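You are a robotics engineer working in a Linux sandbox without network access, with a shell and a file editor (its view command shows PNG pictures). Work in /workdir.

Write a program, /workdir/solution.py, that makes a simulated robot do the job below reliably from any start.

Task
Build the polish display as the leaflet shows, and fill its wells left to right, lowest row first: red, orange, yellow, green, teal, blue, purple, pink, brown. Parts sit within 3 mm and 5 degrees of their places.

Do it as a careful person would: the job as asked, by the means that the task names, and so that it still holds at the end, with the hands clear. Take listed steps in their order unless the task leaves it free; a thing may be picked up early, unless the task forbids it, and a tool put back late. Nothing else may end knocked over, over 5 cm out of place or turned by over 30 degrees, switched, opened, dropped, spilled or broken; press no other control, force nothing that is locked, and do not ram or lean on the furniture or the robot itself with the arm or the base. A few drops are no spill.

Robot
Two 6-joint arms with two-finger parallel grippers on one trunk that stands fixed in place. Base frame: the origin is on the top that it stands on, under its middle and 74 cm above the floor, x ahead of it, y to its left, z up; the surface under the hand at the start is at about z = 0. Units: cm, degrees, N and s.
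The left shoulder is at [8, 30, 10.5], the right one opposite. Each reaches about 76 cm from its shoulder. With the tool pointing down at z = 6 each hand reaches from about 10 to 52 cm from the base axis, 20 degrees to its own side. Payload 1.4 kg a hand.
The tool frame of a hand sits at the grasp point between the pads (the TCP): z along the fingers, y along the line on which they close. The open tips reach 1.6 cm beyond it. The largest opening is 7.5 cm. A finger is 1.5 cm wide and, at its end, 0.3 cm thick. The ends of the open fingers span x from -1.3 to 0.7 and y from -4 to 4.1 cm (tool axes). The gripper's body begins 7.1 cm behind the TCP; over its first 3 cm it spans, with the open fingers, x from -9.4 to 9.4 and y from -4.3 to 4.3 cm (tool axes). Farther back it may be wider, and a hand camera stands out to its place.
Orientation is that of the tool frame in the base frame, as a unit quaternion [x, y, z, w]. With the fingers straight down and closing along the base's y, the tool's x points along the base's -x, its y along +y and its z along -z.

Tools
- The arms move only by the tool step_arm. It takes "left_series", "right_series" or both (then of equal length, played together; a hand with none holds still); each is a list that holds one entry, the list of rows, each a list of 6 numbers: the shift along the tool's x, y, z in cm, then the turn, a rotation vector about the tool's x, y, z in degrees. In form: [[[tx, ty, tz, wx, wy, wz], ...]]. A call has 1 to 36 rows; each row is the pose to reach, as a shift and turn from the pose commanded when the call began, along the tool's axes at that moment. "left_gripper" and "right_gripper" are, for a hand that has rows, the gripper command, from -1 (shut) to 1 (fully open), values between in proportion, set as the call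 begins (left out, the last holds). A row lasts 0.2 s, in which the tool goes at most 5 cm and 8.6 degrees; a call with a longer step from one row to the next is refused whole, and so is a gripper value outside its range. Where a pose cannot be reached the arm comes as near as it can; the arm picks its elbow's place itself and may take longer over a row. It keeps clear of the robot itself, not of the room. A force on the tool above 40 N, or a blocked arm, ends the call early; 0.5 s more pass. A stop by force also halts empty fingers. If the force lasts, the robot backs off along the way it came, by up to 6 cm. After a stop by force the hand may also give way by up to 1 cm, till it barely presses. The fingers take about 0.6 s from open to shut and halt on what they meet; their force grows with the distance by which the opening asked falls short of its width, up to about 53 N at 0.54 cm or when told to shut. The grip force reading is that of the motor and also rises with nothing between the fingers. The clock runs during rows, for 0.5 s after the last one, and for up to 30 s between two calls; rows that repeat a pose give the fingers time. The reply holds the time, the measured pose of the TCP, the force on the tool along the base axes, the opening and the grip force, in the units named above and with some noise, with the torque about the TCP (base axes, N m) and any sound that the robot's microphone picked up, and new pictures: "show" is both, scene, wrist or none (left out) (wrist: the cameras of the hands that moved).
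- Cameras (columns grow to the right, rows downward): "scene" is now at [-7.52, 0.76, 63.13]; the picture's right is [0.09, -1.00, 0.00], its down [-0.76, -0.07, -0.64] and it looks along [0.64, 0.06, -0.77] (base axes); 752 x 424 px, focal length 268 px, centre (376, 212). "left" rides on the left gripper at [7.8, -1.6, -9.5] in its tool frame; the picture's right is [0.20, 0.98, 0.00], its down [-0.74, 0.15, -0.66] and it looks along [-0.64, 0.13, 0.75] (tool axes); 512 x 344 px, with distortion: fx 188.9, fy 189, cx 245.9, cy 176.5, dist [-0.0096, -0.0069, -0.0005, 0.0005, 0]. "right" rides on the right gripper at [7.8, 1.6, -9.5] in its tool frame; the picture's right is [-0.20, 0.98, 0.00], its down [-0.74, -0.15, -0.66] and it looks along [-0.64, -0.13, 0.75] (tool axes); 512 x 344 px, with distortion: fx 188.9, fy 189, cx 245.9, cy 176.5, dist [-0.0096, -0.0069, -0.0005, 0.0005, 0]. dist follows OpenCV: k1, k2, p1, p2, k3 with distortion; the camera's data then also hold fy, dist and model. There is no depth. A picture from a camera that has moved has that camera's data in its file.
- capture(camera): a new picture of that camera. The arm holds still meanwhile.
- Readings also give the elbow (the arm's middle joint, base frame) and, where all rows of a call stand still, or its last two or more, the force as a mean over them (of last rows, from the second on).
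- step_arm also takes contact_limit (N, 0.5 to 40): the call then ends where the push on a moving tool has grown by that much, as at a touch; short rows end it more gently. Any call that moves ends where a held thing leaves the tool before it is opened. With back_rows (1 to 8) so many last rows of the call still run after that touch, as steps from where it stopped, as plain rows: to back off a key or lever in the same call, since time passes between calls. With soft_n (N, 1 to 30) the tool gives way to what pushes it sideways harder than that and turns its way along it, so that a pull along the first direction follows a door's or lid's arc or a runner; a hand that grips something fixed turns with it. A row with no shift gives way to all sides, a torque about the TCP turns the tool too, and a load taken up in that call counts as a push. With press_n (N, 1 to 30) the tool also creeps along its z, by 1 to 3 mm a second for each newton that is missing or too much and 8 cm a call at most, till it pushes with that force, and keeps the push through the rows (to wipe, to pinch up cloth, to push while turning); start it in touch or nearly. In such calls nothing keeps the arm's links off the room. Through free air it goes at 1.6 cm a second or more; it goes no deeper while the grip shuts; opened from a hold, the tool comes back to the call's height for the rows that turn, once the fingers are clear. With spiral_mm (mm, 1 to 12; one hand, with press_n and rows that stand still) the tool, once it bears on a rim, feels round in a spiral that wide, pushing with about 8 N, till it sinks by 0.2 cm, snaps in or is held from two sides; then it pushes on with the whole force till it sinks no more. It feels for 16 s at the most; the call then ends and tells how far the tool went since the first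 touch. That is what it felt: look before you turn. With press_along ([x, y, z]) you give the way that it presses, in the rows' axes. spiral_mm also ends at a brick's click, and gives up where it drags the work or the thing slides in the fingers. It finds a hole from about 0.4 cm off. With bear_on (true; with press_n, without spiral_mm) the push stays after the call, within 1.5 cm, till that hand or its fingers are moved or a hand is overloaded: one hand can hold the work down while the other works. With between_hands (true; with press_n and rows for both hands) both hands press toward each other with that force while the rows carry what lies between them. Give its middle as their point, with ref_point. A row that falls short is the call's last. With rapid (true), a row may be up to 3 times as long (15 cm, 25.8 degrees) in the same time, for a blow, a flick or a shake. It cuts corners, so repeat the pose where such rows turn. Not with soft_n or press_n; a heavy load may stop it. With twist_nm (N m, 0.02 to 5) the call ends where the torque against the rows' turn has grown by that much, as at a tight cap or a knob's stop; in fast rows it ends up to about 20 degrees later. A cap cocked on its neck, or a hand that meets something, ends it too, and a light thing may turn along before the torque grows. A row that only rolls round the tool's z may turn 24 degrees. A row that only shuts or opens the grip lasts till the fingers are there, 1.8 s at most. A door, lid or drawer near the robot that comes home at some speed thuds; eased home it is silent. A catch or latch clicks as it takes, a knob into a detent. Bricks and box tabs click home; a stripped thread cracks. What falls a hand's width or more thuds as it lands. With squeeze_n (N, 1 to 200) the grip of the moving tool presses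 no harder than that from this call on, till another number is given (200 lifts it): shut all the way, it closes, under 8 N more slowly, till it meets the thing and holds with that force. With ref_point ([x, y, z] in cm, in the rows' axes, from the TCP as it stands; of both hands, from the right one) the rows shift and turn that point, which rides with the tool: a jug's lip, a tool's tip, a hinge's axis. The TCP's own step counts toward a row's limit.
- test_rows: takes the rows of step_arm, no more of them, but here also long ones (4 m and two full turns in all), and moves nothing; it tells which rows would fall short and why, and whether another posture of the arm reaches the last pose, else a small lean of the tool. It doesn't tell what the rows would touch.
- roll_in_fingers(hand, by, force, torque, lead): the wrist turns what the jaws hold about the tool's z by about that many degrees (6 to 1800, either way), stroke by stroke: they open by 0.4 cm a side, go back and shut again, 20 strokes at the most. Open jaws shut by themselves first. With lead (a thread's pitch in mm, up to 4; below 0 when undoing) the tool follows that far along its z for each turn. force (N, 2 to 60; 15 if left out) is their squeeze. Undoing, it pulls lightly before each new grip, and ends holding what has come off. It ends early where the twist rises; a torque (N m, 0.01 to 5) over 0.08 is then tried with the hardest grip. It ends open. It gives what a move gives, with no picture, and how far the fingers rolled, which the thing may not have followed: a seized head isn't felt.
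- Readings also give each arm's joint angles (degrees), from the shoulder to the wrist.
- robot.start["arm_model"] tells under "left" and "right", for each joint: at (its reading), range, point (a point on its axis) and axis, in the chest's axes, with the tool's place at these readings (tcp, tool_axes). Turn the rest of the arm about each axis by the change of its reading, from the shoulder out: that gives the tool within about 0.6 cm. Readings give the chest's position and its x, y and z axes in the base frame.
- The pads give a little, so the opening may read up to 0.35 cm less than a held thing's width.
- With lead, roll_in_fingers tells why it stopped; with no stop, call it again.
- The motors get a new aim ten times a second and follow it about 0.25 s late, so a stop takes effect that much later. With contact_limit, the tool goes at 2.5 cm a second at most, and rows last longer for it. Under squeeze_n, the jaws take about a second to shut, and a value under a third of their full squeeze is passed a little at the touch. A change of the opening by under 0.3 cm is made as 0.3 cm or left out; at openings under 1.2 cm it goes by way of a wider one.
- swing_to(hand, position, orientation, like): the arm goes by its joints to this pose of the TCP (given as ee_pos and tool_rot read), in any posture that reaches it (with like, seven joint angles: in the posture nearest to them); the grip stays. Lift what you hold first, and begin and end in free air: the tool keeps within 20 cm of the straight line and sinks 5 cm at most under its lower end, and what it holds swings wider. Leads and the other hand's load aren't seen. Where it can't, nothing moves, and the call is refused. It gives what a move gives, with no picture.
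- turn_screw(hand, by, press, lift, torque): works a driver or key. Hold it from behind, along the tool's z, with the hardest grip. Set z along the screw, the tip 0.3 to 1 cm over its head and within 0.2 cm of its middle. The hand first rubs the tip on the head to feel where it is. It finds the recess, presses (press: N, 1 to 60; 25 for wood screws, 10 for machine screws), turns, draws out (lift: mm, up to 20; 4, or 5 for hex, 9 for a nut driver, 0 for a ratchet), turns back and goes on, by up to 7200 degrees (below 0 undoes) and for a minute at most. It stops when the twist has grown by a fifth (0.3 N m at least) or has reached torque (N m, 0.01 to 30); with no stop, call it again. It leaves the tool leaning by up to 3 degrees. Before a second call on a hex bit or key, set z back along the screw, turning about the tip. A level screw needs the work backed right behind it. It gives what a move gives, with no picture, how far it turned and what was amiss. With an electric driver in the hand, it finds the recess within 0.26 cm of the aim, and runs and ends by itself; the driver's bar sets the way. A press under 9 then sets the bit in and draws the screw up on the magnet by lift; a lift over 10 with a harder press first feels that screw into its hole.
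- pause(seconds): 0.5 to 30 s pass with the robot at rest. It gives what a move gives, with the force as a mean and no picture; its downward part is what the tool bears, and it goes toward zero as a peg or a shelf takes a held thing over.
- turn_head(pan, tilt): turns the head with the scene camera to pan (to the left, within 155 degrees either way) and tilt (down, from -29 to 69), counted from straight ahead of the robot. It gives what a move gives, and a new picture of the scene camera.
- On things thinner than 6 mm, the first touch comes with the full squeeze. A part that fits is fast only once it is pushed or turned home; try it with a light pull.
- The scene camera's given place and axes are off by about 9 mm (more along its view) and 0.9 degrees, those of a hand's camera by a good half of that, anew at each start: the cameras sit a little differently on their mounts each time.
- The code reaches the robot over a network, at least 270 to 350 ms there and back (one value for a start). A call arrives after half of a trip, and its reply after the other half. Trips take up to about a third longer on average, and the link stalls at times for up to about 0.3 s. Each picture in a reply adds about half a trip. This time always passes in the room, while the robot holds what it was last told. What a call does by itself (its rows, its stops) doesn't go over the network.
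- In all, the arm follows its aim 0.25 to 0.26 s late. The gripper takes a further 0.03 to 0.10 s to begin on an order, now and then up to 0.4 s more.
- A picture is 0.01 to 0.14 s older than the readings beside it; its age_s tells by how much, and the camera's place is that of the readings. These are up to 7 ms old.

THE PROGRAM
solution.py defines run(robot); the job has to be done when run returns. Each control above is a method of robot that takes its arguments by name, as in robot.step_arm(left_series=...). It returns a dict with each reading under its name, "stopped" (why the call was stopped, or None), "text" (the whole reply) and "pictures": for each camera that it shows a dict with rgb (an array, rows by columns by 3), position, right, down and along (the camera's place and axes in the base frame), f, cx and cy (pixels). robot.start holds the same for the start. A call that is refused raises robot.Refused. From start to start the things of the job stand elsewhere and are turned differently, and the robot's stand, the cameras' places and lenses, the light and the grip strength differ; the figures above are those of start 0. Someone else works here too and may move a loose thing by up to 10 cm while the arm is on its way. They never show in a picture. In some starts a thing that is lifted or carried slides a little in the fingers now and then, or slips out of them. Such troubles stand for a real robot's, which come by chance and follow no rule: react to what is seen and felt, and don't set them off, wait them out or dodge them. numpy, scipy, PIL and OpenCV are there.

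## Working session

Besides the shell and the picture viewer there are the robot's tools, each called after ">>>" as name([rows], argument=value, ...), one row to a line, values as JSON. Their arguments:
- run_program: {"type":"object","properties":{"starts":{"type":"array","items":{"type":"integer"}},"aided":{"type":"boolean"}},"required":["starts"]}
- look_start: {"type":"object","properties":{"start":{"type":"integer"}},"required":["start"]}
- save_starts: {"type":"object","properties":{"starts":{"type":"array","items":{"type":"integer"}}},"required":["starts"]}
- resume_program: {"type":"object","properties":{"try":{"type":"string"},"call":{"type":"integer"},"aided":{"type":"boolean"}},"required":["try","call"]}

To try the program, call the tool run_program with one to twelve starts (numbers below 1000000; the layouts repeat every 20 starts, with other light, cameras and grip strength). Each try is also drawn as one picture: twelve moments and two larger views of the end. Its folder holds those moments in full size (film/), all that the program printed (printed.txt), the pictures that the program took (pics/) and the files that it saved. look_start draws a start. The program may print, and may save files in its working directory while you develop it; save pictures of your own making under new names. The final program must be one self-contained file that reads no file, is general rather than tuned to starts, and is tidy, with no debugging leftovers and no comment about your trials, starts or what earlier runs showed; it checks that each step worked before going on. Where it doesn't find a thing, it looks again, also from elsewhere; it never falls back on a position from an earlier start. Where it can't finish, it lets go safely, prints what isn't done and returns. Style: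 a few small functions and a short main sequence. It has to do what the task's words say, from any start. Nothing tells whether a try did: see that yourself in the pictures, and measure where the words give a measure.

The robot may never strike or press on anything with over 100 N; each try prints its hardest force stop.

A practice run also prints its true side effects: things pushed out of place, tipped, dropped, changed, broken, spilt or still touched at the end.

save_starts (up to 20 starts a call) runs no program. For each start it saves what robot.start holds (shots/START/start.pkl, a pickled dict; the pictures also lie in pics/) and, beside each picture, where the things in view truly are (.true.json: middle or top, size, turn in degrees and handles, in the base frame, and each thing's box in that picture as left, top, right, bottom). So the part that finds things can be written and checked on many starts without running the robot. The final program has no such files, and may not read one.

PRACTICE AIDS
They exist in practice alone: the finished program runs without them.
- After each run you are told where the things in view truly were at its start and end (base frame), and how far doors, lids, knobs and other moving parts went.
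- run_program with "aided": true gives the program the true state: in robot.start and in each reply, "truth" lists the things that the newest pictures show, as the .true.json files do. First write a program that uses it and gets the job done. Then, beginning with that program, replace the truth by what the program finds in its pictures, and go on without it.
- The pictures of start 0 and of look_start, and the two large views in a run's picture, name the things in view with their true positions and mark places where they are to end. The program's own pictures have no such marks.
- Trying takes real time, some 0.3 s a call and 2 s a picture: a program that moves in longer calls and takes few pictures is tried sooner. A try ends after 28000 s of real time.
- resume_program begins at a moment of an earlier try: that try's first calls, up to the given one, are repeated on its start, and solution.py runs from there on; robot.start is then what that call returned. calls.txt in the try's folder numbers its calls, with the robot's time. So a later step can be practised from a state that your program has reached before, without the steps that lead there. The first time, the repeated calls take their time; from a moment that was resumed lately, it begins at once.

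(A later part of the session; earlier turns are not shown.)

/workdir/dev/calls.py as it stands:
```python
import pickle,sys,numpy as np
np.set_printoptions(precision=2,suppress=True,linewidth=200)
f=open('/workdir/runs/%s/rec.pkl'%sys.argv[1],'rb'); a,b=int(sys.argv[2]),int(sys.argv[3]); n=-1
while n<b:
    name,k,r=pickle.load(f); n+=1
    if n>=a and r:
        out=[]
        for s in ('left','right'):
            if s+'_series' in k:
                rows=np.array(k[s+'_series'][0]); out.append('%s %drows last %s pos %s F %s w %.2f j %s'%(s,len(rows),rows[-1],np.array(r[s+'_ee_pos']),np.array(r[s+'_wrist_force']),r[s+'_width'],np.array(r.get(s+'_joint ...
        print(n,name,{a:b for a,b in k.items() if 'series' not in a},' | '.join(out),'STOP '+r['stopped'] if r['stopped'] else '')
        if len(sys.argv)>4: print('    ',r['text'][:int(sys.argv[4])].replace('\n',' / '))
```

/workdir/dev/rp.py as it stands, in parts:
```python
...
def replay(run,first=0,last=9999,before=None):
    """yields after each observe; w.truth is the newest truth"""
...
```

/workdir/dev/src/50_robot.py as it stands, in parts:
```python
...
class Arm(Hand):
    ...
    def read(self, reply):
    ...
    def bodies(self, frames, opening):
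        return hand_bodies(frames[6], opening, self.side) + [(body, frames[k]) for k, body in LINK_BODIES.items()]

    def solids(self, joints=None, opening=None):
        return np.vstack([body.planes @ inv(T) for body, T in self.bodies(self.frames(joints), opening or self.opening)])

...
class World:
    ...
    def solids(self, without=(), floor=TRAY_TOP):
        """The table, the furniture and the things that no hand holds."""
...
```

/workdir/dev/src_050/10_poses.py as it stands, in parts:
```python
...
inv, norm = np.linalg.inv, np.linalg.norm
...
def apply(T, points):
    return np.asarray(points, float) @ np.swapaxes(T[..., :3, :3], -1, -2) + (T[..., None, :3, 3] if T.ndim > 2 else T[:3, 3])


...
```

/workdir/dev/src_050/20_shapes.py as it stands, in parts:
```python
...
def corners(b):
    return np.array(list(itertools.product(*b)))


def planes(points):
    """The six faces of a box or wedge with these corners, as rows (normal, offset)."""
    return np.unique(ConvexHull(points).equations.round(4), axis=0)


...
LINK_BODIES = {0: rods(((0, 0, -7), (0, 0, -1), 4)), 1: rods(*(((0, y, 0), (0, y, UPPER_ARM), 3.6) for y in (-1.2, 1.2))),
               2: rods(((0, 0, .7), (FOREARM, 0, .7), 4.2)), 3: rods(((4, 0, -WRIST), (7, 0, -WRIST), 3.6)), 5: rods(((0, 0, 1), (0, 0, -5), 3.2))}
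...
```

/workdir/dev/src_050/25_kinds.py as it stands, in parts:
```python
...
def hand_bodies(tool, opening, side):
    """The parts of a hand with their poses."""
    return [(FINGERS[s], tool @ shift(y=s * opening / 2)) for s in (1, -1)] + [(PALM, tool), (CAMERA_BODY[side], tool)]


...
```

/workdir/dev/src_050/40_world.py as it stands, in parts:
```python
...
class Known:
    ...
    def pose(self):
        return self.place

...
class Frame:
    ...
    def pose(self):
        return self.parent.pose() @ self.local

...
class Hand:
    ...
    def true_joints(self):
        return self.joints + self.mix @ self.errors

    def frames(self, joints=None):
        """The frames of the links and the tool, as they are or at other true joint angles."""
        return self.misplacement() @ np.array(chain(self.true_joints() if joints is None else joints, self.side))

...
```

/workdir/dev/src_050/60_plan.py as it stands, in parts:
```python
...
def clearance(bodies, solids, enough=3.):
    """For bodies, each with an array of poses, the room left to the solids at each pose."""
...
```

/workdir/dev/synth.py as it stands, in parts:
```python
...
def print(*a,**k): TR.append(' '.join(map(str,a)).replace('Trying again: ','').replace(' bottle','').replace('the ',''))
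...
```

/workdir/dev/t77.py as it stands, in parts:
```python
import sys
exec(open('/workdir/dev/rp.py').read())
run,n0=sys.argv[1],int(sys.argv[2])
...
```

View /workdir/runs/055_start138/film.png

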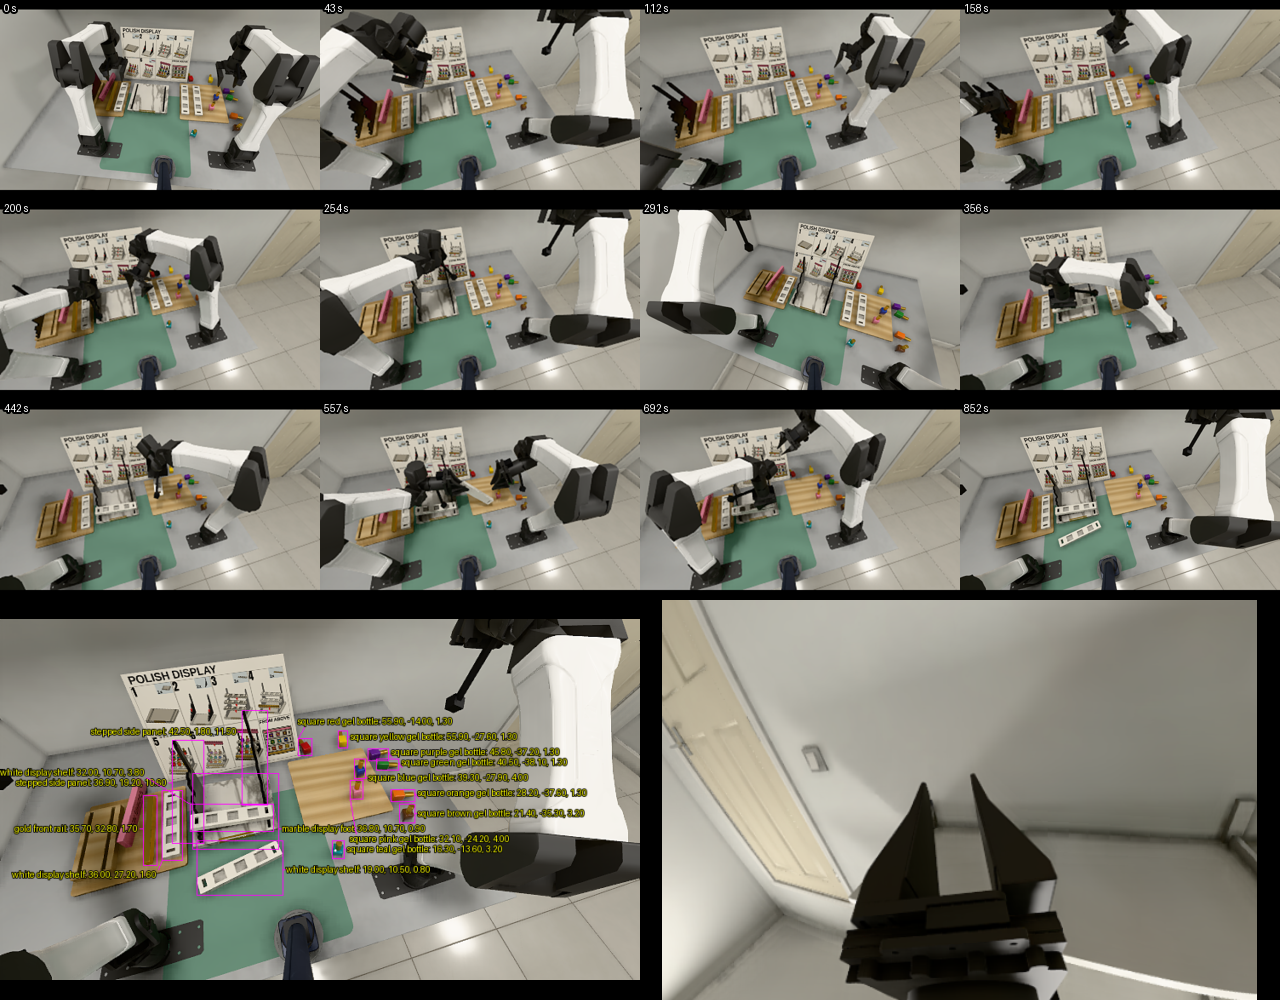

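```bash
cd /workdir; ls runs/055_start138/film; sed -n 66,84p runs/055_start138/calls.txt | cut -c1-150; cat dev/src/10_poses.py | sed -n 1,200p | grep -n "OWN_LINKS\|LINK_BODIES" ; grep -n "OWN_LINKS\|LINK_BODIES" dev/src/*.py
```

```text
00_0s.png
01_43s.png
02_112s.png
03_158s.png
04_200s.png
05_254s.png
06_291s.png
07_356s.png
08_442s.png
09_557s.png
10_692s.png
11_852s.png
66 249.5 s step_arm
67 253.8 s step_arm
68 255.1 s step_arm
69 257.9 s step_arm
70 260.8 s step_arm
71 262.1 s step_arm
72 265.0 s step_arm
73 268.2 s step_arm
74 269.4 s step_arm
75 272.3 s step_arm
76 275.3 s step_arm
77 276.5 s step_arm
78 279.3 s step_arm
79 285.7 s step_arm
80 287.0 s step_arm
81 288.2 s step_arm
82 289.4 s step_arm
83 291.2 s turn_head
84 296.1 s turn_head
dev/src/20_shapes.py:157:LINK_BODIES = {0: rods(((0, 0, -7), (0, 0, -1), 4)), 1: rods(*(((0, y, 0), (0, y, UPPER_ARM), 3.6) for y in (-1.2, 1.2))),
dev/src/20_shapes.py:159:OWN_LINKS = {0: capsule(-10, -1, 4.4), 1: capsule(0, UPPER_ARM, 4.4)}  # what the robot keeps its fingers out of
dev/src/50_robot.py:37:        return hand_bodies(frames[6], opening, self.side) + [(body, frames[k]) for k, body in LINK_BODIES.items()]
dev/src/60_plan.py:32:    for k, link in OWN_LINKS.items():
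```

```bash
cd /workdir; cat dev/src/40_world.py; cat dev/rp.py; cat dev/x_dbg.py
```

```text
# ---------------------------------------------------------------- the estimate of where everything is

NOWHERE = shift(z=-500)


class Filter:
    """One Kalman filter over the errors of all frames."""

    def __init__(self):
        self.covariance, self.blocks = np.zeros((0, 0)), []

    def add(self, owner, deviations):
        n, m = len(self.covariance), len(deviations)
        self.covariance = np.pad(self.covariance, (0, m))
        self.covariance[n:, n:] = np.diag(deviations ** 2)
        self.blocks.append((owner, slice(n, n + m)))
        return slice(n, n + m)

    def truncate(self, count):
        """Forgets all but the first blocks."""
        del self.blocks[count:]
        size = self.blocks[-1][1].stop
        self.covariance = self.covariance[:size, :size]

    def save(self):
        return self.covariance.copy(), [dict(vars(owner)) for owner, _ in self.blocks]

    def restore(self, saved):
        self.covariance = saved[0].copy()
        for (owner, _), state in zip(self.blocks, saved[1]):
            vars(owner).update(state)

    def fade(self, block, keep, deviations):
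        """Keeps a share of what is known about a block and adds new doubt."""
        keep = np.ones(len(deviations)) * keep
        self.covariance[block] *= keep[:, None]
        self.covariance[:, block] *= keep
        self.covariance[block, block] += np.diag(deviations ** 2)

    def relation(self, frame, base):
        """The pose of a frame in a base, its derivative by the errors, and its covariance."""
        T = frame.pose()
        derivative = adjoint(inv(T)) @ (frame.twists() - base.twists())
        return inv(base.pose()) @ T, derivative, derivative @ self.covariance @ derivative.T

    def correct(self, derivative, information, vector):
        cross = self.covariance @ derivative.T
        gain = cross @ inv(np.eye(6) + information @ derivative @ cross)
        self.covariance -= gain @ information @ cross.T
        self.covariance = (self.covariance + self.covariance.T) / 2
        for owner, block in self.blocks:
            owner.nudge((gain @ vector)[block])

    def tie(self, frame, base, wanted, covariance):
        """Takes it as measured that a frame has the wanted pose in a base."""
        T, derivative, _ = self.relation(frame, base)
        information = inv(covariance)
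        self.correct(derivative, information, information @ to_step(inv(T) @ wanted))


class Known:
    """A frame whose pose in the robot's base frame is not in doubt."""

    def __init__(self, filter):
        self.filter, self.place = filter, np.eye(4)

    def pose(self):
        return self.place

    def twists(self):
        return np.zeros((6, len(self.filter.covariance)))


class Frame:
    """An uncertain pose that rides on a parent."""

    def __init__(self, parent, local, deviations):
        self.filter, self.parent, self.local = parent.filter, parent, local
        self.block = self.filter.add(self, deviations)

    def pose(self):
        return self.parent.pose() @ self.local

    def twists(self):
        twists = self.parent.twists()
        twists[:, self.block] += adjoint(self.pose())
        return twists

    def nudge(self, step):
        self.local = self.local @ to_pose(step)

    def doubt(self, deviations, axes=None):
        """The covariance of deviations along the axes of another pose."""
        lever = np.eye(6) if axes is None else adjoint(inv(self.pose()) @ axes)
        return lever @ np.diag(deviations ** 2) @ lever.T

    def loosen(self, deviations, axes=None):
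        self.filter.covariance[self.block, self.block] += self.doubt(deviations, axes)

    def reset(self, parent, local, deviations):
        self.parent, self.local = parent, local
        self.filter.fade(self.block, 0, deviations)

    def attach(self, parent):
        """Lets the frame ride on another parent from where it is."""
        self.local, derivative, _ = self.filter.relation(self, parent)
        self.parent, covariance = parent, self.filter.covariance
        covariance[self.block] = derivative @ covariance
        covariance[:, self.block] = covariance @ derivative.T


class Thing(Frame):
    """A part. It lies on the ground, rides on the arm that holds it, or sits on its seat on the foot.
    One that is lost stays an obstacle at the place where it was last seen."""

    def __init__(self, ground, name, kind, tones):
        super().__init__(ground, NOWHERE, spread(0, 0))
        self.name, self.kind, self.shape, self.tones = name, kind, kind.shape, tones
        self.found, self.seat, self.misses, self.tumbled, self.hint = False, None, 0, False, None

    def solids(self):
        return self.shape.planes @ inv(self.pose())

    def middle(self):
        return apply(self.pose(), self.shape.middle)

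    def lowest(self):
        return apply(self.pose(), self.shape.balls[:, :3])[:, 2].min()


class Hand:
    """The true pose of a tool: its reading, with each joint off by an offset, a sag under weight and some play."""
    OFFSET = np.array([.7, .7, .9, 2., 2.2, 2.5])
    SAG = np.array([0, .03, .15, .2, .55, 1.])
    PLAY = np.array([.09, .05, .07, .1, .12, .18])
    MASSES = ((1, (0, 0, 13), 1.2), (2, (13, 0, 0), 1.), (3, (2, 0, -4), .4), (4, (0, 0, 0), .4), (6, (-3, 0, -9), .8))

    def __init__(self, ground, side):
        self.filter, self.side = ground.filter, side
        self.stand = Frame(ground, shift(6, side * SHOULDER_Y), spread(.15, .2))
        self.errors = np.r_[np.zeros(6), self.SAG, np.zeros(6)]
        self.block = self.filter.add(self, np.r_[self.OFFSET, self.SAG * .6, self.PLAY])
        self.joints = None

    def take(self, reading):
        """Takes a new reading of the tool's pose; the play is drawn anew in the joints that have moved."""
        joints = solve_joints(reading, self.side)
        if self.joints is not None:
            self.shake(np.exp(-np.abs(joints - self.joints) / 2.5))
        self.reading, self.joints, self.mix = reading, joints, self.mixing(joints)

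    def shake(self, keep, size=1):
        """Keeps a share of the play in each joint and draws the rest anew, in a multiple of its usual size."""
        keep = np.r_[np.ones(12), keep]
        self.errors = self.errors * keep
        self.filter.fade(self.block, keep, np.r_[np.zeros(12), self.PLAY * size] * np.sqrt(1 - keep ** 2))

    def mixing(self, joints):
        """The matrix that turns the errors into degrees at each joint."""
        frames, torques = chain(joints, self.side), np.zeros(6)
        for link, point, mass in self.MASSES:
            place = apply(frames[link], point)
            for j in range(min(link + 1, 6)):
                (x, y, _), axis = place - frames[j][:3, 3], frames[j][:3, :3] @ AXES[j]
                torques[j] += .098 * mass * (x * axis[1] - y * axis[0])
        return np.hstack([np.eye(6), np.diag(torques), np.eye(6)])

    def misplacement(self):
        return self.stand.pose() @ shift(-6, -self.side * SHOULDER_Y)

    def true_joints(self):
        return self.joints + self.mix @ self.errors

    def frames(self, joints=None):
        """The frames of the links and the tool, as they are or at other true joint angles."""
        return self.misplacement() @ np.array(chain(self.true_joints() if joints is None else joints, self.side))

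    def pose(self):
        return self.frames()[6]

    def twists(self):
        frames = self.frames()[:6]
        axes = np.einsum('nij,nj->ni', frames[:, :3, :3], AXES)
        twists = self.stand.twists()
        twists[:, self.block] = np.c_[np.cross(frames[:, :3, 3], axes), axes].T @ self.mix * DEG
        return twists

    def nudge(self, step):
        self.errors = self.errors + step

    def solve(self, tools):
        """The true joint angles of true poses of the tool."""
        return solve_joints(inv(self.misplacement()) @ tools, self.side)

    def joint_room(self, joints):
        """Degrees left to the nearest joint limit, or to where the wrist comes over the shoulder and the arm would flip."""
        joints = joints - self.errors[:6]
        upper, fore, hand = np.moveaxis(np.cumsum(joints[..., 1:4], -1), -1, 0) * DEG
        out = UPPER_ARM * np.sin(upper) + FOREARM * np.cos(fore) - WRIST * np.sin(hand)
        return np.minimum(np.minimum(joints - JOINT_LOW, JOINT_HIGH - joints).min(-1), 3 * (out - 4))

    def readings_at(self, joints):
        """The poses that the motors read at a series of true joint angles."""
        return chain(np.array([q - self.mixing(q) @ self.errors for q in joints]), self.side)[6]
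# offline replay of the estimator: exec this, then  for w,n,target,res in replay('026_start4'): ...
exec(open('/workdir/dev/lib.py').read()); exec(open('/workdir/dev/state.py').read())
class Dummy:
    def __init__(s,start): s.start=start
_fit=World.fit
def _dfit(self,picture,frame,edges,tones,least=SEEN):
    share=_fit(self,picture,frame,edges,tones,least)
    if len(edges)>=15: picture.__dict__.setdefault('marks',[]).append((getattr(frame,'name','?'),share,frame,edges))
    return share
World.fit=_dfit
def overlay(p,name='',k=2,flip=True):
    im=cv2.resize((255*(np.clip(p.rgb[...,::-1],0,255)/255.)**.75).astype(np.uint8),None,fx=k,fy=k,interpolation=cv2.INTER_CUBIC)
    for _,share,frame,edges in {m[2]:m for m in getattr(p,'marks',[])}.values():
        b=p.project(apply(inv(p.camera.pose())@frame.pose(),edges[:,:3]))
        for q in b: cv2.circle(im,tuple(int(round(v*16)) for v in np.clip((q+.5)*k-.5,-9e3,9e3)),10,(0,0,255) if share>SEEN else (255,0,255),-1,cv2.LINE_AA,4)
    if flip: im=cv2.rotate(im,cv2.ROTATE_180)
    cv2.putText(im,name,(5,22),0,.7,(0,200,0),2); return im
def shares(w): return ' | '.join(getattr(k,'name','scene')[0]+': '+' '.join('%s %.2f'%(m[0][:4],m[1]) for m in getattr(p,'marks',[])) for k,p in w.pictures.items())
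def load_run(run):
    d=glob.glob('/workdir/runs/'+run+'*')[0]
    f=open(d+'/rec.pkl','rb'); L=pickle.load(f)
    if isinstance(L,tuple):
        L=[L]
        try:
            while True: L.append(pickle.load(f))
        except Exception: pass
    return L,pickle.load(open(d+'/events.pkl','rb'))
def replay(run,first=0,last=9999,before=None):
    """yields after each observe; w.truth is the newest truth"""
    L,EV=load_run(run); w=World(Dummy(L[0][2])); w.steps=list_steps(w); w.L=L; w.truth=[]
    at=max([i for i,e in enumerate(EV) if e[0]=='snap' and e[1]<=first] or [0])
    for e in EV[at:]:
        if e[1]>last: break
        if e[0]=='snap': set_state(w,e[2]); continue
        name,n,o,a,k,seats=e; o,a,k=dec(w,o),dec(w,a),dec(w,k)
        for t,s in zip(w.things,seats): t.seat=s
        if name=='take':
            w.take(L[n][2]); w.truth=L[n][2].get('truth') or w.truth; continue
        if name=='release' and not o.held: continue
        if name=='observe' and before: before(w,n,a)
        r=getattr(o,name)(*a,**k)
        if name=='observe': yield w,n,a[0] if a else None,r
    w.done=True; yield w,-1,None,None
def true_of(w,thing,truth=None):
    key={'side panel':'panel'}.get(thing.name,thing.name.split()[0]+(' gel' if thing.kind is BOTTLES else ''))
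    return min((t for t in truth or w.truth if key in t['name']),key=lambda t:norm(thing.middle()-t['centre']),default=None)
def error(w,thing):
    """error of the centre (foot axes) and the yaw, relative to the foot"""
    t=true_of(w,thing); f=true_of(w,w.foot) or true_of(w,w.foot,w.L[0][2]['truth'])
    if t is None or norm(thing.middle()-t['centre'])>4: return None
    F=shift(*f['centre'])@turn(Z,f['yaw']+90)@shift(z=-.9); E=inv(w.foot.pose())@thing.pose()
    d=apply(E,thing.shape.middle)-apply(inv(F),t['centre'])
    yaw=np.degrees(np.arctan2(-E[0,1],E[1,1]))-(t['yaw']-f['yaw'])
    return np.r_[d,(yaw+45)%90-45,np.degrees(np.arccos(np.clip(E[2,2],-1,1)))-t['tilt']]
# ---- dev only: logging, overlays, recording
import pickle, time
np.set_printoptions(precision=2,suppress=True,linewidth=170)
class Rec:
    """records all replies, so that they can be played again offline"""
    def __init__(s,robot): s.robot=robot; s.start=robot.start; s.Refused=robot.Refused; s.n=0; s.f=open('rec.pkl','wb'); pickle.dump(('start',{},robot.start),s.f); s.truth=robot.start.get('truth') or []; s.last=robot.start
    def __getattr__(s,name):
        def call(**k):
            r=getattr(s.robot,name)(**k); s.n+=1; s.last=r
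            if r.get('truth'): s.truth=r['truth']
            if r['stopped']: say('STOP',r['stopped'][:90])
            pickle.dump((name,k,{a:b for a,b in r.items()} if KEEP else None),s.f); return r
        return call
KEEP=True; W=[None]; LOGF=open('log.txt','w'); T0=time.time()
def say(*a,loud=False):
    t='[%d] '%(W[0].robot.n if W[0] else 0)+' '.join(map(str,a)); LOGF.write(t+'\n'); LOGF.flush()
    if loud: print(t)
def tru(thing):
    key={'side panel':'panel'}.get(thing.name,thing.name.split()[0]+(' gel' if thing.kind is BOTTLES else ''))
    c=[t for t in W[0].robot.truth if key in t['name']]
    if not c: return '-'
    m=thing.middle(); t=min(c,key=lambda t:norm(m-t['centre']))
    return 'T%s y%d t%d d%s t%d'%(t['centre'],t['yaw'],t['tilt'],(m-t['centre']).round(2),np.degrees(np.arccos(np.clip(thing.pose()[2,2],-1,1))))
def st(T): return str((to_step(T)/spread(1,1)).round(2))
_fit=World.fit
def _dfit(self,picture,frame,edges,tones,least=SEEN):
    share=_fit(self,picture,frame,edges,tones,least)
    if len(edges)>=15: picture.__dict__.setdefault('marks',[]).append((getattr(frame,'name','?'),share,frame,edges))
    return share
World.fit=_dfit
def draw(p,name,flip,k=2):
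    im=cv2.resize((255*(np.clip(p.rgb[...,::-1],0,255)/255.)**.75).astype(np.uint8),None,fx=k,fy=k,interpolation=cv2.INTER_CUBIC)
    for _,share,frame,edges in {m[2]:m for m in getattr(p,'marks',[])}.values():
        b=p.project(apply(inv(p.camera.pose())@frame.pose(),edges[:,:3]))
        for q in b: cv2.circle(im,tuple(int(round(v*16)) for v in np.clip((q+.5)*k-.5,-9e3,9e3)),10,(0,0,255) if share>SEEN else (255,0,255),-1,cv2.LINE_AA,4)
    if flip: im=cv2.rotate(im,cv2.ROTATE_180)
    cv2.putText(im,name,(5,22),0,.7,(0,200,0),2); cv2.imwrite('d'+name+'.jpg',im,[1,88])
def dump(w):
    for key,p in w.pictures.items():
        draw(p,'%03d_%s'%(w.robot.n,getattr(key,'name','scene')),key is not w.head)
        say('  see',getattr(key,'name','scene'),' '.join('%s %.2f'%(m[0].split()[0][:4],m[1]) for m in getattr(p,'marks',[])))
_look=World.look
def _dlook(self,arms,target=None,good=.7):
    r=_look(self,arms,target,good); dump(self)
    if target: say('   target',target.name,np.round(r,2),tru(target))
    return r
World.look=_dlook
_wi=World.__init__
def _dwi(self,robot): _wi(self,Rec(robot)); W[0]=self
World.__init__=_dwi
_det=detect
def detect(world,pictures,thing):
    t0=time.time(); _det(world,pictures,thing)
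    say('  detect',thing.name,'FOUND '+tru(thing) if thing.found else 'hint %s'%thing.hint,' '.join('%.2f/%.2f'%v for v in getattr(thing,'log',[])),'%.1fs'%(time.time()-t0))
    if thing.found:
        for key,p in world.pictures.items(): draw(p,'%03d_%s'%(world.robot.n,getattr(key,'name','scene')),key is not world.head)
_lp=likeliest_pose
def likeliest_pose(world,views,thing,aslant):
    r=_lp(world,views,thing,aslant)
    if thing.tumbled and r[1] is not None: say('  detect-lp',aslant,'%.2f'%r[0],apply(r[1],thing.shape.middle).round(1),r[1][2,:3].round(2))
    return r
_ov=overview
def overview(world,pan): r=_ov(world,pan); world.surveying or dump(world); return r
def gname(g): G=g['pose']; return '%s%.1f/%d@(%.1f,%.1f,%.1f)'%('' if g['flat'] else 'c',g['width'],round(np.degrees(np.arccos(np.clip(-G[2,2],-1,1)))),*G[:3,3])
def wrap(name,before,after=None):
    f=globals()[name]
    def g(*a,**k):
        if before: say(name,before(*a,**k))
        t0=time.time()
        try: r=f(*a,**k)
        except Trouble as e: say('  !!',name,e); raise
        if after: say('  ->',name,after(r,*a,**k),'%.0fs'%(time.time()-t0))
        return r
    globals()[name]=g
if 'close_in' in globals():
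    wrap('close_in',lambda arm,thing,grip:'%s %s %s'%(arm.name,thing.name,gname(grip)),lambda r,arm,thing,grip:'w %.2f err %s %s'%(arm.opening,st(inv(grip['pose'])@inv(thing.pose())@arm.pose()),tru(thing)))
    wrap('insert',lambda arm,seat,way:'%s %s'%(arm.name,arm.held.name))
    wrap('misfit',None,lambda r,world,thing,seat:'%s %s %s'%(np.round(r,2),st(inv(seat)@inv(world.foot.pose())@thing.pose()),tru(thing)))
    wrap('plan_pick',None,lambda r,*a:r and r[0].name+' '+gname(r[1]))
    wrap('hand_over',lambda giver,joints,grip:'%s %s'%(giver.name,joints.round(0)))
    wrap('hole_darkness',None,lambda r,*a:r); wrap('find_underside',lambda arm:arm.held.name)
    wrap('confirm',None,lambda r,*a:'OK'); wrap('put_down',lambda arm:arm.name)
    def print(*a): say(*a,loud=False); __builtins__['print'](('[%d] '%W[0].robot.n)+' '.join(map(str,a))) if isinstance(__builtins__,dict) else __builtins__.print(('[%d] '%W[0].robot.n)+' '.join(map(str,a)))
    _run=run
    def run(robot):
        try: _run(robot)
        finally:
            print('seated',sum(t.seat is not None for t in W[0].things),'misses',sum(t.misses for t in W[0].things),'clock',W[0].robot.last.get('clock'),'real %.0f'%(time.time()-T0),'MB',__import__('resource').getrusage(0).ru_maxrss//1024)
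            if KEEP: save()
# ---- event script for offline replay of the estimator
import io
EV=[]; DEPTH=[0]
KINDS=dict(LEAFLETS=LEAFLETS,FEET=FEET,PANELS=PANELS,SHELVES=SHELVES,RAILS=RAILS,HEADERS=HEADERS,BOTTLES=BOTTLES)
def objs(w): return [w,w.ground,w.neck,w.head,w.filter,w.robot]+[x for a in w.arms for x in (a,a.stand,a.mount,a.camera)]+w.things
def enc(x):
    w=W[0]
    for i,o in enumerate(objs(w)):
        if o is x: return ('@obj',i)
    for n,k in KINDS.items():
        if x is k: return ('@kind',n)
        if x is k.shape: return ('@shape',n)
    if isinstance(x,Picture): return None
    if isinstance(x,dict): return {a:enc(b) for a,b in x.items() if a not in ('pictures','blocks')}
    if isinstance(x,(list,tuple)): return type(x)(enc(b) for b in x)
    return x.copy() if isinstance(x,(np.ndarray,np.void)) else x
def snapshot(): w=W[0]; EV.append(('snap',w.robot.n,[enc(vars(o)) if o is not w.robot else None for o in objs(w)]))
def spy(cls,name):
    f=getattr(cls,name)
    def g(self,*a,**k):
        if not DEPTH[0] and W[0] and W[0].things and not W[0].surveying:
            EV.append((name,W[0].robot.n,enc(self),() if name=='take' else enc(a),enc(k),[t.seat for t in W[0].things]))
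        DEPTH[0]+=1
        try: return f(self,*a,**k)
        finally: DEPTH[0]-=1
    setattr(cls,name,g)
for c,names in ((World,'take observe lose'),(Arm,'hold align release shake'),(Frame,'loosen reset attach')):
    for n in names.split(): spy(c,n)
_search=search
def search(world):
    say('search'); DEPTH[0]+=1
    try: _search(world)
    finally: DEPTH[0]-=1; snapshot()
def save(): W[0].robot.f.flush(); pickle.dump(EV,open('events.pkl','wb'))
def header_truth(w):
    t=_header_truth(w)
    if not t:
        for a in w.arms:
            if not a.held: travel(a,REST[a.side])
    return t or _header_truth(w)
def _header_truth(w):
    h=w.things[-1]; d=h.middle()-w.neck.place[:3,3]; f=w.__dict__.get('f_') or w.robot.robot.turn_head(pan=0,tilt=10)['pictures']['scene']['f']; w.f_=f
    r=w.robot.robot.turn_head(pan=float(np.degrees(np.arctan2(d[1],d[0]))),tilt=float(np.degrees(np.arctan2(-d[2],norm(d[:2]))-np.arctan(212/f))+4.5))
    return [t for t in r.get('truth',[]) if 'header' in t['name']]
```

```bash
cd /workdir; sed -n 128,175p dev/src/20_shapes.py; cat > dev/t86.py <<'E'
exec(open('/workdir/dev/rp.py').read())
import sys
run,n0=sys.argv[1],int(sys.argv[2])
for w,n,t,r in replay(run,0,n0): pass
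a=w.left; print('held',a.held and a.held.name, a.true_joints().round(0), a.pose()[:3,3].round(1))
L=[t for t in w.things if t.name=='leaflet'][0]; print('leaflet',L.pose().round(2), L.shape.bounds)
print('foot',w.foot.pose()[:3,3])
if a.held:
    c=apply(a.held.pose(),corners(a.held.shape.bounds)); print(c.round(1))
    for t in w.things:
        if t is not a.held and t.found: print(t.name, clearance([(a.held.shape,a.held.pose()[None])],t.solids(),30).round(1), clearance([(b,T[None]) for b,T in a.bodies(a.frames(),1)],t.solids(),30).round(1))
    fr=a.frames()
    for k,b in LINK_BODIES.items(): print('link',k,clearance([(a.held.shape,a.held.pose()[None])],b.planes@inv(fr[k]),30).round(1))
    for b,T in hand_bodies(fr[6],1,a.side): print('hand',clearance([(a.held.shape,a.held.pose()[None])],b.planes@inv(T),30).round(1))
E
python3 dev/t86.py 055_start138 67
```

```text
def finger(side):
    def section(z, far, near, inner, outer, step):
        return [(x, side * y, z, 0) for x in spaced(far, near, step) for y in spaced(inner, outer, step)]
    pairs = list(zip(FINGER_SECTIONS, FINGER_SECTIONS[1:]))
    return Body([np.array(section(*a, 99) + section(*b, 99))[:, :3] for a, b in pairs],
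                [ball for a, b in pairs for cut in np.linspace(a, b, 4) for ball in section(*cut, .8 if a[0] > 0 else 1.3)])


def rods(*specs):
    """A body of rods, each given by its two ends and its radius."""
    return Body([corners(np.c_[np.minimum(a, b) - r, np.maximum(a, b) + r]) for a, b, r in specs],
                [(*p, r) for a, b, r in specs for p in np.linspace(a, b, int(1.5 * norm(np.subtract(b, a)) / r) + 1)])


def capsule(low, high, radius):
    """The planes round a rod along z with rounded ends."""
    normals = (turn(Z, np.arange(0, 360, 20))[:, None] @ turn(Y, np.arange(15, 180, 25)))[..., :3, 2].reshape(1, -1, 3)
    return np.concatenate([normals, -np.maximum(low * normals[..., 2:], high * normals[..., 2:]) - radius], -1)


FINGERS = {1: finger(1), -1: finger(-1)}
PALM_BOX = box((-9.4, .7), 9.4, (-10, -6.1))
PALM = Body([corners(PALM_BOX)], np.pad(skin([PALM_BOX], 1.3), ((0, 0), (0, 1)), constant_values=.4))
CAMERA_MOUNT = {s: pose(Rotation.from_matrix([(.2025 * s, -.7391, -.6424), (.9793, .1525 * s, .1333 * s), (0, -.656, .7547)]).as_matrix(),
                        (7.78, -1.615 * s, -9.5)) for s in (1, -1)}
CAMERA_BODY = {s: rods(((8.7, -1.8 * s, -10.5), (8.7, -1.8 * s, -10.5), 2.1), ((0, -s, -11.7), (7, -s, -11.7), 1.2)) for s in (1, -1)}
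CAMERA_SOLIDS = (7, 8)  # their places among all solids of an arm
# The links, by the index of their frame in chain().
LINK_BODIES = {0: rods(((0, 0, -7), (0, 0, -1), 4)), 1: rods(*(((0, y, 0), (0, y, UPPER_ARM), 3.6) for y in (-1.2, 1.2))),
               2: rods(((0, 0, .7), (FOREARM, 0, .7), 4.2)), 3: rods(((4, 0, -WRIST), (7, 0, -WRIST), 3.6)), 5: rods(((0, 0, 1), (0, 0, -5), 3.2))}
OWN_LINKS = {0: capsule(-10, -1, 4.4), 1: capsule(0, UPPER_ARM, 4.4)}  # what the robot keeps its fingers out of


held side panel [-42.   9.  -5. -71.  39.  34.] [49.1  2.7 23. ]
leaflet [[ 0.5   0.05 -0.86 59.82]
 [-0.    1.    0.06 10.38]
 [ 0.86 -0.03  0.5  13.17]
 [ 0.    0.    0.    1.  ]] [[-15.   15. ]
 [-21.5  21.5]
 [ -0.4   0. ]]
foot [36.37 11.36 -0.01]
[[40.8 -1.9 12.3]
 [31.4  2.9 29.4]
 [40.7 -1.2 12.1]
 [31.3  3.7 29.2]
 [57.   2.  20.1]
 [47.6  6.8 37.2]
 [56.9  2.7 19.8]
 [47.5  7.6 36.9]]
leaflet [5.4] [12.1]
foot [10.3] [13.]
side panel [13.3] [9.8]
shelf [12.4] [14.4]
shelf [9.6] [14.4]
shelf [22.4] [11.8]
rail [28.1] [11.8]
red bottle [13.1] [14.]
orange bottle [30.] [30.]
yellow bottle [21.3] [19.1]
green bottle [30.] [27.7]
teal bottle [19.9] [16.3]
blue bottle [23.9] [22.3]
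purple bottle [30.] [29.9]
pink bottle [20.2] [18.6]
brown bottle [30.] [30.]
header [29.7] [16.5]
link 0 [30.]
link 1 [30.]
link 2 [9.3]
link 3 [5.9]
link 5 [3.4]
hand [0.1]
hand [0.1]
hand [1.2]
hand [1.6]
```

View /workdir/runs/055_start138/film/05_254s.png

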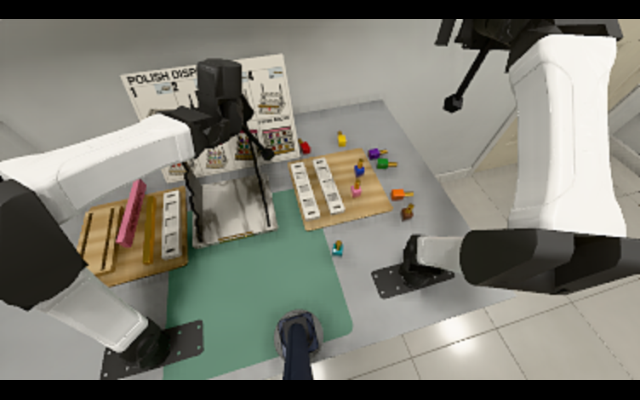

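```bash
cd /workdir; python3 -c "
import cv2,numpy as np
ims=[cv2.resize(cv2.imread('runs/055_start138/film/'+n)[40:260,120:340],None,fx=3,fy=3,interpolation=cv2.INTER_CUBIC) for n in ('05_254s.png','07_356s.png')]
im=np.hstack(ims); cv2.imwrite('pics/a.png',(255*(im/255.)**.6).astype(np.uint8))"; python3 dev/calls.py 055_start138 65 68 700 | cut -c1-800 | grep -v "^6[0-9] step"
```

```text
     clock: 243.2 / left_ee_pos: [39.86, 50.12, 22.88] / left_tool_rot: [-0.031, 0.855, 0.083, 0.511] / left_wrist_force: [3.3, 2.5, 1.3] / left_torque: [-0.01, 0.06, -0.08] / left_width: 0.74 / left_finger_force: 56.0 / left_joint angles: [-38.6, -13.2, 0.0, 112.4, 21.4, 66.0, -20.6] / left_elbow: [2.89, 27.51, 36.19] / right_ee_pos: [36.11, -41.32, 40.25] / right_tool_rot: [0.148, 0.779, -0.107, 0.6] / right_wrist_force: [0.1, -0.6, 1.2] / right_torque: [0.0, 0.02, 0.01] / right_width: 7.49 / right_finger_force: 0.1 / right_joint angles: [-20.7, -25.1, 0.0, 88.8, 41.2, 90.1, 0.7] / right_elbow: [-2.61, -26.7, 34.4] / left joints allow a turn about the tool's z of: [100.0, -140.0] / chest position: [-0.0, 0.0, 10.51] / chest axes: [
     clock: 249.5 / left_ee_pos: [45.01, 8.55, 41.02] / left_tool_rot: [-0.036, 0.753, -0.09, 0.651] / left_wrist_force: [0.2, 0.2, 0.7] / left_torque: [0.05, 0.03, -0.03] / left_width: 0.74 / left_finger_force: 56.1 / left_joint angles: [39.5, -2.9, 0.0, 78.4, 24.0, 124.1, 16.0] / left_elbow: [6.52, 29.61, 36.88] / right_ee_pos: [36.11, -41.32, 40.24] / right_tool_rot: [0.148, 0.779, -0.107, 0.6] / right_wrist_force: [0.4, -0.5, 1.2] / right_torque: [0.01, 0.07, 0.02] / right_width: 7.49 / right_finger_force: 0.0 / right_joint angles: [-20.7, -25.1, 0.0, 88.8, 41.2, 90.1, 0.7] / right_elbow: [-2.61, -26.7, 34.4] / left joints allow a turn about the tool's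 z of: [130.0, -100.0] / chest position: [-0.0, 0.0, 10.51] / chest axes: [[1.0
     clock: 253.8 / left_ee_pos: [48.59, 1.32, 24.62] / left_tool_rot: [-0.131, 0.778, -0.139, 0.599] / left_wrist_force: [0.2, 3.9, 2.5] / left_torque: [0.45, 0.13, 0.16] / left_width: 0.96 / left_finger_force: 56.0 / left_joint angles: [43.4, 8.2, 0.0, 99.3, 0.7, 128.5, 34.2] / left_elbow: [10.18, 26.0, 36.62] / right_ee_pos: [36.11, -41.32, 40.23] / right_tool_rot: [0.148, 0.779, -0.107, 0.6] / right_wrist_force: [0.7, 0.1, 0.9] / right_torque: [0.04, 0.0, 0.03] / right_width: 7.49 / right_finger_force: 0.0 / right_joint angles: [-20.7, -25.1, 0.0, 88.8, 41.2, 90.1, 0.7] / right_elbow: [-2.61, -26.7, 34.4] / left joints allow a turn about the tool's z of: [150.0, -80.0] / chest position: [-0.0, 0.0, 10.51] / chest axes: [[1.0, 0.0
     clock: 255.1 / left_ee_pos: [48.57, 1.33, 24.65] / left_tool_rot: [-0.131, 0.778, -0.139, 0.598] / left_wrist_force: [1.6, 3.4, 3.0] / left_torque: [0.5, 0.03, 0.27] / left_width: 0.93 / left_finger_force: 56.3 / left_joint angles: [43.4, 8.2, 0.0, 99.3, 0.9, 128.4, 34.3] / left_elbow: [10.18, 26.0, 36.62] / right_ee_pos: [36.11, -41.36, 40.1] / right_tool_rot: [0.148, 0.779, -0.107, 0.599] / right_wrist_force: [0.4, 0.1, -0.9] / right_torque: [0.04, 0.02, -0.03] / right_width: 7.49 / right_finger_force: 0.1 / right_joint angles: [-20.8, -25.2, 0.0, 89.1, 41.1, 90.1, 0.7] / right_elbow: [-2.7, -26.71, 34.39] / right joints allow a turn about the tool's z of: [120.0, -120.0] / chest position: [-0.0, 0.0, 10.51] / chest axes: [[1.
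```

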